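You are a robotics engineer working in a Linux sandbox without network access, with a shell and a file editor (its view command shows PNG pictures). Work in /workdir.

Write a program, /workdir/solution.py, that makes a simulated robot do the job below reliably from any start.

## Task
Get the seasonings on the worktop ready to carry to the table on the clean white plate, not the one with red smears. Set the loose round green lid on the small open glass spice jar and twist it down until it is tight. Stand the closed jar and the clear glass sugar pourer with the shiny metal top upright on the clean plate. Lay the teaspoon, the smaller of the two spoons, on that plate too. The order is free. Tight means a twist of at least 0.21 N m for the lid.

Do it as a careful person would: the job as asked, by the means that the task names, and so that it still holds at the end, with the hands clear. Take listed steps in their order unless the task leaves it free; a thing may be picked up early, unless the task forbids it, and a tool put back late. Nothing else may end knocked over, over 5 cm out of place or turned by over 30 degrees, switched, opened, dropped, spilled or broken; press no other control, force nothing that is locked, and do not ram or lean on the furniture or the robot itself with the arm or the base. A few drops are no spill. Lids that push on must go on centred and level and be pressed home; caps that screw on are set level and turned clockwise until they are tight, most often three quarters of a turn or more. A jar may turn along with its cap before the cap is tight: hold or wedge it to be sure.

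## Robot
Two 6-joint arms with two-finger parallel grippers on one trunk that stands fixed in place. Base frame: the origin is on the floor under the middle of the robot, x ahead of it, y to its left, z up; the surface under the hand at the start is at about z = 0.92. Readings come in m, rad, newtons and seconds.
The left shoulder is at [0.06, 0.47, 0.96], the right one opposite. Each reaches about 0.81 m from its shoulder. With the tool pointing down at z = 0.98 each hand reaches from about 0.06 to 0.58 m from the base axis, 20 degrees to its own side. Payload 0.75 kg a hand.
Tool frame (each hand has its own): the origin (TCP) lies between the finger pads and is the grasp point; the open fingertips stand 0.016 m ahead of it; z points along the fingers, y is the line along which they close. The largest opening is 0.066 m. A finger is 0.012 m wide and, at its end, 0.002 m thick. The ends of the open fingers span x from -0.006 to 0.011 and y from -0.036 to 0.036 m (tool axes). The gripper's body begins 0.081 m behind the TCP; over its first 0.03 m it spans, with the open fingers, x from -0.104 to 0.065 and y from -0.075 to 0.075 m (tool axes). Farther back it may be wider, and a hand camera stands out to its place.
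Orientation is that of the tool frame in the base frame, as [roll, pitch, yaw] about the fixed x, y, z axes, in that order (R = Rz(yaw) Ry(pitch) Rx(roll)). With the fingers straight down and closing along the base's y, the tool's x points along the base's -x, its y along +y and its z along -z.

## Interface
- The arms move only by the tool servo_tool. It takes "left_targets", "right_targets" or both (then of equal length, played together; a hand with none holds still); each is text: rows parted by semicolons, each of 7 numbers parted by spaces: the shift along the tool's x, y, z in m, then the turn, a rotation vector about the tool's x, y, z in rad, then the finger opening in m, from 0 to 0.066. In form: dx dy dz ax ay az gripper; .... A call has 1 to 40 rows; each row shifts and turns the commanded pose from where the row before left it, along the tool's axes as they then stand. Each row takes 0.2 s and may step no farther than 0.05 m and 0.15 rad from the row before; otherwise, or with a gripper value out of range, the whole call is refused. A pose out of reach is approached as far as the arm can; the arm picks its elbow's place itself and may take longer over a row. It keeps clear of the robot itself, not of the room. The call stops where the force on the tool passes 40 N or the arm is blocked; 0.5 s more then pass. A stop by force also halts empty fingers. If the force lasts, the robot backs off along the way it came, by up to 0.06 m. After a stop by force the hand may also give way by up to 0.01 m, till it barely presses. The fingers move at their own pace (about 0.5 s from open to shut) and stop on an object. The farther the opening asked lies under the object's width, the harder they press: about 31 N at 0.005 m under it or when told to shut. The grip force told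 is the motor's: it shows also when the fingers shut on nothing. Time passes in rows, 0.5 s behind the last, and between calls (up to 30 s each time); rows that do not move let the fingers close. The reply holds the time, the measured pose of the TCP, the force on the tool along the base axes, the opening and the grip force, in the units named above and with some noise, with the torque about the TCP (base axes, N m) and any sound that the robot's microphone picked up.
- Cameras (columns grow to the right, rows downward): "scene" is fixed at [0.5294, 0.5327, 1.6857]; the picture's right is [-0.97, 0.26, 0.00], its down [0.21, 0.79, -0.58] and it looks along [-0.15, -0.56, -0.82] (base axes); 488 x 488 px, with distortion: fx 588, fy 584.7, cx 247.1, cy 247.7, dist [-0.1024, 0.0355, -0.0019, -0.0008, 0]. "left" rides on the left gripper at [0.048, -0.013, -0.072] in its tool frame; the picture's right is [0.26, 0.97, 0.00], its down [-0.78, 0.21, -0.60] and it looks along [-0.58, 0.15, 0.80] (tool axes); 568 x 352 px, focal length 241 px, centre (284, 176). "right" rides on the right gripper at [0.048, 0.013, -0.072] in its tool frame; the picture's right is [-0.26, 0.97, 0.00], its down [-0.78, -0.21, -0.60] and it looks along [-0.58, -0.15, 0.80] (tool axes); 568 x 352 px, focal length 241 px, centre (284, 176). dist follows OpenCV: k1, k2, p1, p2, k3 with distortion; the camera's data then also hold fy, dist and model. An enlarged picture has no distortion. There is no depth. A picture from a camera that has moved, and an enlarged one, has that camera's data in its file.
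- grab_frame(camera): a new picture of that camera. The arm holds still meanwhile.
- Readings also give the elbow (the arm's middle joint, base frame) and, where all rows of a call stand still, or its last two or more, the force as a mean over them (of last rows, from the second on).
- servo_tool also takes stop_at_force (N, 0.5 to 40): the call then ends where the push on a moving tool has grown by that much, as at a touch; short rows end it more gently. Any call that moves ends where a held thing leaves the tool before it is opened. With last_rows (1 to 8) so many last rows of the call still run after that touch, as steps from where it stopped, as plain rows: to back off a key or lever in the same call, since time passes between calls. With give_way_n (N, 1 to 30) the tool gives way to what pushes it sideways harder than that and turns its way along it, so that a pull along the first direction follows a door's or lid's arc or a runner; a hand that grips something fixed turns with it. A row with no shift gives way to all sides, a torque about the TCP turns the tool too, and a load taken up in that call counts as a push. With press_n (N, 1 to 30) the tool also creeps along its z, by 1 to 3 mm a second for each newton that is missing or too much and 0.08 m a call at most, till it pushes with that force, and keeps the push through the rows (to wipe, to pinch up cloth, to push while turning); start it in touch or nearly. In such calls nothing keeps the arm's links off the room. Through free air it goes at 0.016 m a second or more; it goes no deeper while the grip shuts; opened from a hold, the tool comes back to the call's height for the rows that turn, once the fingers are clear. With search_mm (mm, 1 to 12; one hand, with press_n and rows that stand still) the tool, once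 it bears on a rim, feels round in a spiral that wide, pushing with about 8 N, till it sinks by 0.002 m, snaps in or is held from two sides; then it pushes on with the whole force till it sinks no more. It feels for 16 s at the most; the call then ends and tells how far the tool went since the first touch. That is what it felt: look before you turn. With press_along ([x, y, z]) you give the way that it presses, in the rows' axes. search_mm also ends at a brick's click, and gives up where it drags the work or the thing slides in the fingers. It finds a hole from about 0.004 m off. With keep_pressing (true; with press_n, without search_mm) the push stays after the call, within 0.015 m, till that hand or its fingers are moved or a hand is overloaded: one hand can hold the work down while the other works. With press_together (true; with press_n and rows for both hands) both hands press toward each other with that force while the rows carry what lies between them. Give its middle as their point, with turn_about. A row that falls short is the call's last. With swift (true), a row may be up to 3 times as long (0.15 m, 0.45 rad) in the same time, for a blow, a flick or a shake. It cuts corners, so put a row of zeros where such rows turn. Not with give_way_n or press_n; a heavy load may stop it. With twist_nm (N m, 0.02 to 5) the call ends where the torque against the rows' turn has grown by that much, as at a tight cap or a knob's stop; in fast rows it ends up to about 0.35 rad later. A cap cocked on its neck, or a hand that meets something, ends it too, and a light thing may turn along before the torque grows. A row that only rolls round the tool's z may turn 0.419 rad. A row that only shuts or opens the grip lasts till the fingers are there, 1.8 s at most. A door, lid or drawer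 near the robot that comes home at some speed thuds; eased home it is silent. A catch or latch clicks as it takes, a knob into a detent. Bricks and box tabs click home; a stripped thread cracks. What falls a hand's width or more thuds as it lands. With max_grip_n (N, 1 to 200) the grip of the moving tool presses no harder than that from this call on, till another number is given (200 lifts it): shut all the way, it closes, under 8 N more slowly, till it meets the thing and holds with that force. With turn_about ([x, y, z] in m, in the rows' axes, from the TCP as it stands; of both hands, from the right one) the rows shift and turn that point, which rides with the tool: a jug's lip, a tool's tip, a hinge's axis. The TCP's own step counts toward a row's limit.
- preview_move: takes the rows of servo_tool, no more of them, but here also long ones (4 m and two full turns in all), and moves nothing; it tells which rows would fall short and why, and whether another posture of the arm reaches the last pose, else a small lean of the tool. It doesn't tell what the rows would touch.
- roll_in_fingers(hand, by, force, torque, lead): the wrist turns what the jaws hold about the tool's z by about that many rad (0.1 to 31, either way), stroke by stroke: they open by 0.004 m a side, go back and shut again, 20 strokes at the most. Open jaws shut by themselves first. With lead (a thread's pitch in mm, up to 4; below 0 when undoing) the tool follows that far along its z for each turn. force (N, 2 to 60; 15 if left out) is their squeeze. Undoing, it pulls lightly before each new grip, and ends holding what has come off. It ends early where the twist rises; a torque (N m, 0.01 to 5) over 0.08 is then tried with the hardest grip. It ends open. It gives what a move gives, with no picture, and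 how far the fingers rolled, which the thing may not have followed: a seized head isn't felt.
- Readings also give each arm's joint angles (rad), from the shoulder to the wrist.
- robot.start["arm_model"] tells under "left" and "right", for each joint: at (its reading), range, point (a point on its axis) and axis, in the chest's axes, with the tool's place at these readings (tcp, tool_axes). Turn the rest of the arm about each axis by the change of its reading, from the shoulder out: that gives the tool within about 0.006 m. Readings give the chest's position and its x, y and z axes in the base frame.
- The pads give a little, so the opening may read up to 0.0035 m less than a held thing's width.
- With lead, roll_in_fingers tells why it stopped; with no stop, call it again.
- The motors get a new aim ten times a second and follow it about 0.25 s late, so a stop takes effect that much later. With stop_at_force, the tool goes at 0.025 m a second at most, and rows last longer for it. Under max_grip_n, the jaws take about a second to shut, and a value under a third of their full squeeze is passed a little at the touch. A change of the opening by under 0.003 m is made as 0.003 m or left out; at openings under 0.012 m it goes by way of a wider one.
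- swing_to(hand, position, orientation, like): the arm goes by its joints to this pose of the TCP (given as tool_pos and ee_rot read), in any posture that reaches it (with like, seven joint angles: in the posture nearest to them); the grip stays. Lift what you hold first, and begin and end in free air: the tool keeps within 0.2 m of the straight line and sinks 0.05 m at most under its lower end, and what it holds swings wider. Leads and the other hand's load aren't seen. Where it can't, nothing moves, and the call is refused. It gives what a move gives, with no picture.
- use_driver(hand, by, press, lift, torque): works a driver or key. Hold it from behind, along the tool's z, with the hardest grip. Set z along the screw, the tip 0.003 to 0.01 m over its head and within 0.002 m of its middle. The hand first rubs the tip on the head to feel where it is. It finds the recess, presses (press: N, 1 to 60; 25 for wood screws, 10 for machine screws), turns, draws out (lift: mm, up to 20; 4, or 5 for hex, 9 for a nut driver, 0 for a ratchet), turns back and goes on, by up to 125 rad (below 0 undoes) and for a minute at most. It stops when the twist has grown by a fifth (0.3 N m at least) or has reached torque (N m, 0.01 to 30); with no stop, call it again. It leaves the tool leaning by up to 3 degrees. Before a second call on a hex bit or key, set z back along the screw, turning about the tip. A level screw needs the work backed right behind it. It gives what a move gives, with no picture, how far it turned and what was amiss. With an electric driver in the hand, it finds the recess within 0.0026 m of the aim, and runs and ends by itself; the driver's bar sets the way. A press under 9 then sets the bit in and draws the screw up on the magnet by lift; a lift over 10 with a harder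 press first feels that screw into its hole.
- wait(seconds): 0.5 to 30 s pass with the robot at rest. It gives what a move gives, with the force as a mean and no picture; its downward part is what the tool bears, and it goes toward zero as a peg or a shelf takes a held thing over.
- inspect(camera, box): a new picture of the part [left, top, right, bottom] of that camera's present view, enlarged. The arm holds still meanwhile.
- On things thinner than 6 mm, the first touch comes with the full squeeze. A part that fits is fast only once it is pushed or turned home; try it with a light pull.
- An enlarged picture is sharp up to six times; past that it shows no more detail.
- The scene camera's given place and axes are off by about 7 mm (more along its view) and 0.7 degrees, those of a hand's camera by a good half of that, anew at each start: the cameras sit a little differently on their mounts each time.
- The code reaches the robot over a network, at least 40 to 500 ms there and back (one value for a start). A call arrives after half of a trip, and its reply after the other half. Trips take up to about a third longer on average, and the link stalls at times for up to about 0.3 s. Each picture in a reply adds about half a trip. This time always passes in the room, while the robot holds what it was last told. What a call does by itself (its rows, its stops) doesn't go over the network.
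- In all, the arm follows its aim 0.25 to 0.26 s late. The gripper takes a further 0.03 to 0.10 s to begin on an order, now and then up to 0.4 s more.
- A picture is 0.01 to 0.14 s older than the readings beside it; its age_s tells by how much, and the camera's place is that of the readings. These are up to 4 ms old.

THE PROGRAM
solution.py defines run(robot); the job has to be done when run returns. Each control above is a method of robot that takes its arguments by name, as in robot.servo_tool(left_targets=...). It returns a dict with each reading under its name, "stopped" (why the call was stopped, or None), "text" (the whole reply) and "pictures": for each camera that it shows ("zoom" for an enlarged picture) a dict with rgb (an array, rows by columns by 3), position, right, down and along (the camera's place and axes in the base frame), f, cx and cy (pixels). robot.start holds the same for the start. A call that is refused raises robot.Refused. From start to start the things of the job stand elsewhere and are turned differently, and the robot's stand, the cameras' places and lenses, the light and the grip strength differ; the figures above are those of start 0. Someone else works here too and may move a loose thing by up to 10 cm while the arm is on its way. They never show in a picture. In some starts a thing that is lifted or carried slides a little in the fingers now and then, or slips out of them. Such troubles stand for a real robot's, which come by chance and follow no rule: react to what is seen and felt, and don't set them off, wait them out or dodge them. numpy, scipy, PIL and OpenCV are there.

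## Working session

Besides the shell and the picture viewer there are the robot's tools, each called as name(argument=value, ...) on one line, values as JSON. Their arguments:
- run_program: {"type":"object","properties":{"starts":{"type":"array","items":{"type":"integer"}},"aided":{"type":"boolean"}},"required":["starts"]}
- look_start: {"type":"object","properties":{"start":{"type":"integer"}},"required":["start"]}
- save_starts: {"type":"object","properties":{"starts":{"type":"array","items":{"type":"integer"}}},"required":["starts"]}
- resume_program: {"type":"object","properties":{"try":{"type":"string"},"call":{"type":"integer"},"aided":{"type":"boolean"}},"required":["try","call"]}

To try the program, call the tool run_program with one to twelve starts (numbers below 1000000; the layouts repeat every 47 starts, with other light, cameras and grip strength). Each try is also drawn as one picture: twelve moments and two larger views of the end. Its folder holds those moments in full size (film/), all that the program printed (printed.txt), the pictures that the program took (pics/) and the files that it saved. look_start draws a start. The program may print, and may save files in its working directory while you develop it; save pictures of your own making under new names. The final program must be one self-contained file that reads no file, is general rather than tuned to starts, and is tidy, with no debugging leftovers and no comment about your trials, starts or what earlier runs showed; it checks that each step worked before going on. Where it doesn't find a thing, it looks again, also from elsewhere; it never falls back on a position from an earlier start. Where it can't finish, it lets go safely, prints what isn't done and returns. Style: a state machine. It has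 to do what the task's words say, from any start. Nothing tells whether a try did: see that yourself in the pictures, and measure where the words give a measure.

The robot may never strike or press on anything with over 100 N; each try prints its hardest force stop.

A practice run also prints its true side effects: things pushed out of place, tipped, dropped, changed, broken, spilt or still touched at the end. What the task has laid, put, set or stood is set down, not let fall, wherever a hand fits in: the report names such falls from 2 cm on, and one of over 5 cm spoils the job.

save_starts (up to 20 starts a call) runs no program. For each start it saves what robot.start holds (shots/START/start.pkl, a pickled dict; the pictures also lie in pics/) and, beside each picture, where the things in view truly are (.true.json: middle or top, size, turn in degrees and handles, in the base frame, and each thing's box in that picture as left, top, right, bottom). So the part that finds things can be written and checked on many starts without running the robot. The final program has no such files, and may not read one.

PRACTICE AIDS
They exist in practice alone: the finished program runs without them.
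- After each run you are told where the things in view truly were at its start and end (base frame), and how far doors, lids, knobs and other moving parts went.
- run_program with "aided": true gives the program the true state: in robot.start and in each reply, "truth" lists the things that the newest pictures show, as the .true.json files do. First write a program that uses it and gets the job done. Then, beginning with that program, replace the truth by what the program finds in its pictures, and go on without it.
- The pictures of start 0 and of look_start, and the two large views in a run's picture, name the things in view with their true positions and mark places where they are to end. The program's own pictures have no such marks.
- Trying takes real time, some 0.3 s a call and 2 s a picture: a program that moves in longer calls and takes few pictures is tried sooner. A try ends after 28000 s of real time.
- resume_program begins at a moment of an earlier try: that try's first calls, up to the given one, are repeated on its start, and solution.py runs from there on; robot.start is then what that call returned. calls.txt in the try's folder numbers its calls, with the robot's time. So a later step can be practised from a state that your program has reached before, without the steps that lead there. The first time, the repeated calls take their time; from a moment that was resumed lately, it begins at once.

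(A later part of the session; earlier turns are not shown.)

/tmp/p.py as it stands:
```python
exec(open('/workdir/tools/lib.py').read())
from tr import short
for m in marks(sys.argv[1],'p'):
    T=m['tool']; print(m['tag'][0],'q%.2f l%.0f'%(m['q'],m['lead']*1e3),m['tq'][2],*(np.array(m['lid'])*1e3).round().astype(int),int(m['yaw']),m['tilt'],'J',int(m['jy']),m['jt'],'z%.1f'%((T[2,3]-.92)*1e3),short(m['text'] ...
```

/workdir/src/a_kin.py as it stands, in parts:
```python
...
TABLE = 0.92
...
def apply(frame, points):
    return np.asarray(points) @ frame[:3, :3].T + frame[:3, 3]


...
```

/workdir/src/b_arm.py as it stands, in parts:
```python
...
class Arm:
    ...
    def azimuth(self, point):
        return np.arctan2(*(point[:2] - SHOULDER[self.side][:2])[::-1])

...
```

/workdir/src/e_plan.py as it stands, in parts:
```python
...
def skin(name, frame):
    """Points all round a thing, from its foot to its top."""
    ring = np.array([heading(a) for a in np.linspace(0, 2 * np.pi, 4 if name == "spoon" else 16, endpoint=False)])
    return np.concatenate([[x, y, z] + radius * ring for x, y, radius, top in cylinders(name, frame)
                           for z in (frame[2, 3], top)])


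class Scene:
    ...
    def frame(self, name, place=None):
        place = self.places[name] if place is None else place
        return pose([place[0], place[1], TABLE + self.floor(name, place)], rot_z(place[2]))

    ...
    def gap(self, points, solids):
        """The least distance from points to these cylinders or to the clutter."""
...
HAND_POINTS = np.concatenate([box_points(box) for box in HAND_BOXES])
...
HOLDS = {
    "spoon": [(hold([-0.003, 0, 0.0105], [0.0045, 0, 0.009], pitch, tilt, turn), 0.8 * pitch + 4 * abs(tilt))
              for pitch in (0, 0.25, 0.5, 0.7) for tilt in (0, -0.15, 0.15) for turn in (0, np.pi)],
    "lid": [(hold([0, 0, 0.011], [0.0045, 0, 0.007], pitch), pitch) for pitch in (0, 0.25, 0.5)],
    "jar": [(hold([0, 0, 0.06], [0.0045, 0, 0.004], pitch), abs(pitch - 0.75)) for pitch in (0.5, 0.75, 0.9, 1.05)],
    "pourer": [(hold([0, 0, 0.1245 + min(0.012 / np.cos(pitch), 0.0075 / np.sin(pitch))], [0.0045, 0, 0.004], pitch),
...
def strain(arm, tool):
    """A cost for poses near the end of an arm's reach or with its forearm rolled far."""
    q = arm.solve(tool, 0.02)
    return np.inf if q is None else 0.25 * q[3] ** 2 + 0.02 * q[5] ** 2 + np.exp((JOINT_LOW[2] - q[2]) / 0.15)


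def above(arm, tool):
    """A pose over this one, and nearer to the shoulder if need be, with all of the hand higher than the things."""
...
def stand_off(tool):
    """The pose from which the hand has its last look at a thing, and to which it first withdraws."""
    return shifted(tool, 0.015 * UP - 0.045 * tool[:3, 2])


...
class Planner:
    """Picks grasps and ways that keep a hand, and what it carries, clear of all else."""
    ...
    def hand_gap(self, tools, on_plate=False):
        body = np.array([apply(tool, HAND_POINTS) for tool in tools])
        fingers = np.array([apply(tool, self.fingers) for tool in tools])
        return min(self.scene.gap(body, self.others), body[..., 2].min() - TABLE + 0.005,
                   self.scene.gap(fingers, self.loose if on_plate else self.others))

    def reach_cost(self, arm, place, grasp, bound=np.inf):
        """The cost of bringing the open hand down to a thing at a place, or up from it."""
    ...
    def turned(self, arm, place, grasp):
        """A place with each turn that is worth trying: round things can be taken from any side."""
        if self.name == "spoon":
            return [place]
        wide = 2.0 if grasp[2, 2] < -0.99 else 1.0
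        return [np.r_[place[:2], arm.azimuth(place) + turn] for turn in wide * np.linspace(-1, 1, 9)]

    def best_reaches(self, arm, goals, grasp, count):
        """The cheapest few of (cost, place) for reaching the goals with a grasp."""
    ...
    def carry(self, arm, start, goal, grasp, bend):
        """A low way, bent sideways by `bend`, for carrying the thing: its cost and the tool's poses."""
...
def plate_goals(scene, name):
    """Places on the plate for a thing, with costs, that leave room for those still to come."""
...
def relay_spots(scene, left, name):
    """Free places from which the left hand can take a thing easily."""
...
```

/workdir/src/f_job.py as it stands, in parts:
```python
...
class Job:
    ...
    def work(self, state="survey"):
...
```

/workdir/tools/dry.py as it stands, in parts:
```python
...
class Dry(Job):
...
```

```bash
cd /workdir && python3 /tmp/p.py runs/011_start21
```

```text
o q0.20 l-5 -0.03 437 -124 1018 123 1 J 43 1 z121.4 
g q0.20 l2 -0.04 436 -124 1018 123 1 J 44 1 z118.0 
d q0.20 l-2 0.02 439 -123 1018 123 1 J 44 1 z117.8 
t q0.47 l11 0.08 439 -123 1017 107 1 J 44 1 z117.6 
t q0.75 l10 0.05 439 -123 1017 91 1 J 44 1 z117.4 
t q1.02 l14 0.07 438 -123 1017 76 1 J 44 1 z117.1 
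t q1.31 l13 0.08 438 -124 1017 60 2 J 44 1 z117.3 
t q1.59 l9 0.11 437 -124 1017 43 2 J 43 2 z117.2 
t q1.87 l10 0.05 436 -125 1017 27 2 J 43 2 z117.1 
t q2.15 l12 0.12 436 -125 1017 11 2 J 43 2 z117.0 
t q2.42 l15 0.09 435 -125 1016 -4 2 J 43 2 z116.8 
t q2.71 l12 0.09 434 -126 1016 -21 2 J 43 2 z116.6 
b q0.10 l-1 -0.07 435 -125 1016 -18 1 J 43 1 z114.5 
g q0.10 l1 -0.05 435 -125 1016 -18 1 J 43 1 z114.6 
t q0.37 l13 0.09 435 -125 1016 -34 1 J 43 1 z114.4 
t q0.65 l14 0.08 435 -125 1016 -50 1 J 43 1 z114.2 
t q0.93 l13 0.12 435 -125 1016 -66 1 J 43 1 z114.1 
t q1.21 l12 0.11 436 -125 1016 -82 1 J 43 1 z114.0 
t q1.49 l15 0.05 436 -125 1015 -98 1 J 43 1 z113.8 
t q1.77 l14 0.05 436 -125 1015 -114 2 J 43 1 z113.6 
t q2.04 l20 0.24 436 -125 1015 -130 2 J 43 1 z113.4 
t q2.07 l22 0.34 436 -125 1015 -131 2 J 43 1 z113.3 
t q2.10 l24 0.35 436 -125 1015 -133 2 J 43 1 z113.3 
t q2.12 l29 0.31 436 -125 1015 -134 1 J 43 1 z113.5 
t q2.15 l25 0.38 436 -124 1015 -136 2 J 43 2 z113.3 
t q2.18 l34 0.38 436 -124 1015 -137 2 J 43 2 z113.3 
t q2.21 l32 0.4 436 -125 1015 -139 1 J 43 1 z113.4 
t q2.24 l34 0.46 436 -125 1015 -141 1 J 43 1 z113.4 
t q2.26 l38 0.51 436 -124 1015 -142 2 J 43 1 z113.0 
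t q2.30 l33 0.5 437 -124 1015 -144 2 J 43 1 z113.0 
t q2.33 l35 0.48 437 -124 1015 -146 2 J 43 1 z112.9 
t q2.36 l30 0.42 436 -124 1015 -148 1 J 43 1 z113.2 
t q2.37 l48 0.66 436 -124 1015 -148 1 J 43 1 z113.2 
t q2.39 l62 0.82 436 -124 1015 -149 1 J 42 1 z113.0 
t q2.46 l21 0.29 435 -123 1015 -153 1 J 38 1 z113.0 
t q2.48 l32 0.39 435 -122 1015 -154 1 J 37 1 z113.0 
t q2.51 l32 0.47 435 -122 1015 -156 1 J 35 1 z113.2 
t q2.54 l34 0.49 434 -121 1015 -157 1 J 34 1 z113.2 
t q2.56 l38 0.58 434 -121 1015 -159 1 J 32 1 z113.4 
t q2.59 l38 0.54 434 -120 1015 -160 1 J 31 1 z112.9 
t q2.61 l51 0.71 434 -120 1015 -161 1 J 30 1 z113.0 
t q2.64 l51 0.7 434 -120 1015 -163 1 J 28 1 z113.0 
t q2.67 l46 0.65 433 -120 1015 -165 1 J 26 1 z112.9 
b q0.10 l-5 -0.03 433 -120 1015 -165 1 J 26 1 z113.3 
g q0.10 l-3 -0.04 434 -120 1015 -164 1 J 26 1 z113.0 
t q0.35 l33 0.55 431 -117 1015 -178 1 J 13 1 z113.1 
t q0.37 l42 0.56 431 -117 1015 -179 1 J 12 1 z113.1 
t q0.38 l56 0.72 431 -117 1015 180 1 J 11 1 z112.9 
t q0.41 l65 0.95 431 -116 1015 179 1 J 10 1 z113.0 
t q0.43 l72 1.04 430 -116 1015 178 1 J 10 1 z113.1 
o q0.50 l4 0.04 430 -116 1015 179 1 J 10 1 z113.1 
```

```bash
cd /workdir
cat > /tmp/dbg.py <<'E'
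exec(open('/workdir/tools/dry.py').read().split("if __name__")[0])
j=Dry(26); j.work('choose'); sc=j.scene; P=Planner(sc,'pourer')
for arm in j.arms:
    for g,e in HOLDS['pourer']:
        print(arm.side,'%.2f'%np.arccos(-g[2,2]),[ '%.1f/%.1f'%(strain(arm,sc.frame('pourer',p)@g),P.reach_cost(arm,p,g)) for p in P.turned(arm,sc.places['pourer'],g)[2:7]])
g=HOLDS['pourer'][-1][0]; t=sc.frame('pourer',np.r_[sc.places['pourer'][:2],j.right.azimuth(sc.places['pourer'])])@g
print(apply(t,HAND_POINTS)[:,2].min()-TABLE, P.hand_gap([t]), above(j.right,stand_off(t)))
E
python3 /tmp/dbg.py
```

```text
there is no free way for the pourer
left 0.50 ['inf/inf', 'inf/inf', 'inf/inf', 'inf/inf', 'inf/inf']
left 0.65 ['inf/inf', 'inf/inf', 'inf/inf', 'inf/inf', 'inf/inf']
left 0.80 ['inf/inf', 'inf/inf', 'inf/inf', 'inf/inf', 'inf/inf']
left 0.95 ['inf/inf', 'inf/inf', 'inf/inf', 'inf/inf', 'inf/inf']
left 1.10 ['inf/inf', 'inf/inf', 'inf/inf', 'inf/inf', 'inf/inf']
right 0.50 ['inf/inf', 'inf/inf', 'inf/inf', 'inf/inf', 'inf/inf']
right 0.65 ['inf/inf', 'inf/inf', 'inf/inf', 'inf/inf', 'inf/inf']
right 0.80 ['inf/inf', 'inf/inf', 'inf/inf', 'inf/inf', 'inf/inf']
right 0.95 ['inf/inf', 'inf/inf', '0.3/0.4', 'inf/inf', 'inf/inf']
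right 1.10 ['0.6/0.8', '0.1/2.3', '0.0/2.2', '0.1/2.3', '0.6/2.7']
0.10622925677356132 0.0062292567735613424 [[-0.37 -0.59  0.72  0.61]
 [-0.27  0.81  0.53 -0.07]
 [-0.89  0.   -0.45  1.12]
 [ 0.    0.    0.    1.  ]]
```

```bash
cd /workdir && cat >> /tmp/dbg.py <<'E'
print(sc.gap(skin('pourer',sc.frame('pourer')),P.tall), sc.places)
goals=relay_spots(sc,j.left,'pourer'); print(len(goals))
for g,e in HOLDS['pourer'][-2:]:
    st=P.best_reaches(j.right,[(sc.places['pourer'],0)],g,1)[0][1]
    for c,goal in P.best_reaches(j.right,goals,g,3)+P.best_reaches(j.right,plate_goals(sc,'pourer'),g,3):
        print('%.1f'%c,goal,['%.1f'%P.carry(j.right,st,goal,g,b)[0] for b in (0,.03,-.03,.06,-.06)])
    w=P.carry(j.right,st,goal,g,0)[1]; print([round(strain(j.right,t),1) for t in w]); print([round(P.hand_gap([t]),3) for t in w])
E
python3 /tmp/dbg.py | tail -n +16
```

```text
0.013888552784919739 {'plate': array([ 0.35,  0.15, -2.09]), 'jar': array([ 0.35,  0.19, -0.77]), 'pourer': array([ 0.64, -0.04, -2.95]), 'spoon': array([0.3 , 0.14, 1.77])}
79
0.9 [0.5  0.05 0.87] ['inf', 'inf', 'inf', 'inf', 'inf']
1.0 [ 0.38 -0.05  0.93] ['inf', 'inf', 'inf', 'inf', 'inf']
1.0 [ 0.4  -0.02  0.92] ['inf', 'inf', 'inf', 'inf', 'inf']
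1.1 [0.35 0.13 1.11] ['inf', 'inf', 'inf', 'inf', 'inf']
1.1 [0.36 0.13 1.1 ] ['inf', 'inf', 'inf', 'inf', 'inf']
1.4 [0.36 0.12 1.11] ['inf', 'inf', 'inf', 'inf', 'inf']
[inf, np.float64(0.3), np.float64(0.2), np.float64(0.1), np.float64(0.1), np.float64(0.1), np.float64(0.0), np.float64(0.0), np.float64(0.0), np.float64(0.0), np.float64(0.0), np.float64(0.0), np.float64(0.0), np.float64(0.0), np.float64(0.0), np.float64(0.0), np.float64(0.0), np.float64(0.0), np.float64(0.0), np.float64(0.0), np.float64(0.0), np.float64(0.0), np.float64(0.0), np.float64(0.0)]
[np.float64(0.036), np.float64(0.036), np.float64(0.036), np.float64(0.037), np.float64(0.042), np.float64(0.05), np.float64(0.059), np.float64(0.069), np.float64(0.076), np.float64(0.084), np.float64(0.091), np.float64(0.099), np.float64(0.108), np.float64(0.12), np.float64(0.129), np.float64(0.125), np.float64(0.112), np.float64(0.101), np.float64(0.09), np.float64(0.08), np.float64(0.071), np.float64(0.064), np.float64(0.059), np.float64(0.057)]
0.9 [0.5  0.05 0.87] ['inf', 'inf', 'inf', 'inf', 'inf']
1.0 [ 0.38 -0.05  0.93] ['inf', 'inf', 'inf', 'inf', 'inf']
1.0 [ 0.4  -0.02  0.92] ['inf', 'inf', 'inf', 'inf', 'inf']
1.1 [0.35 0.13 1.11] ['inf', 'inf', 'inf', 'inf', 'inf']
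1.1 [0.36 0.13 1.1 ] ['inf', 'inf', 'inf', 'inf', 'inf']
1.4 [0.36 0.12 1.11] ['inf', 'inf', 'inf', 'inf', 'inf']
[inf, np.float64(0.5), np.float64(0.3), np.float64(0.2), np.float64(0.2), np.float64(0.2), np.float64(0.2), np.float64(0.2), np.float64(0.2), np.float64(0.1), np.float64(0.1), np.float64(0.1), np.float64(0.1), np.float64(0.1), np.float64(0.1), np.float64(0.1), np.float64(0.1), np.float64(0.0), np.float64(0.0), np.float64(0.0), np.float64(0.0), np.float64(0.0), np.float64(0.0), np.float64(0.0)]
[np.float64(0.029), np.float64(0.036), np.float64(0.044), np.float64(0.05), np.float64(0.055), np.float64(0.061), np.float64(0.068), np.float64(0.076), np.float64(0.086), np.float64(0.095), np.float64(0.103), np.float64(0.111), np.float64(0.111), np.float64(0.111), np.float64(0.117), np.float64(0.119), np.float64(0.11), np.float64(0.1), np.float64(0.089), np.float64(0.079), np.float64(0.07), np.float64(0.063), np.float64(0.058), np.float64(0.056)]
```

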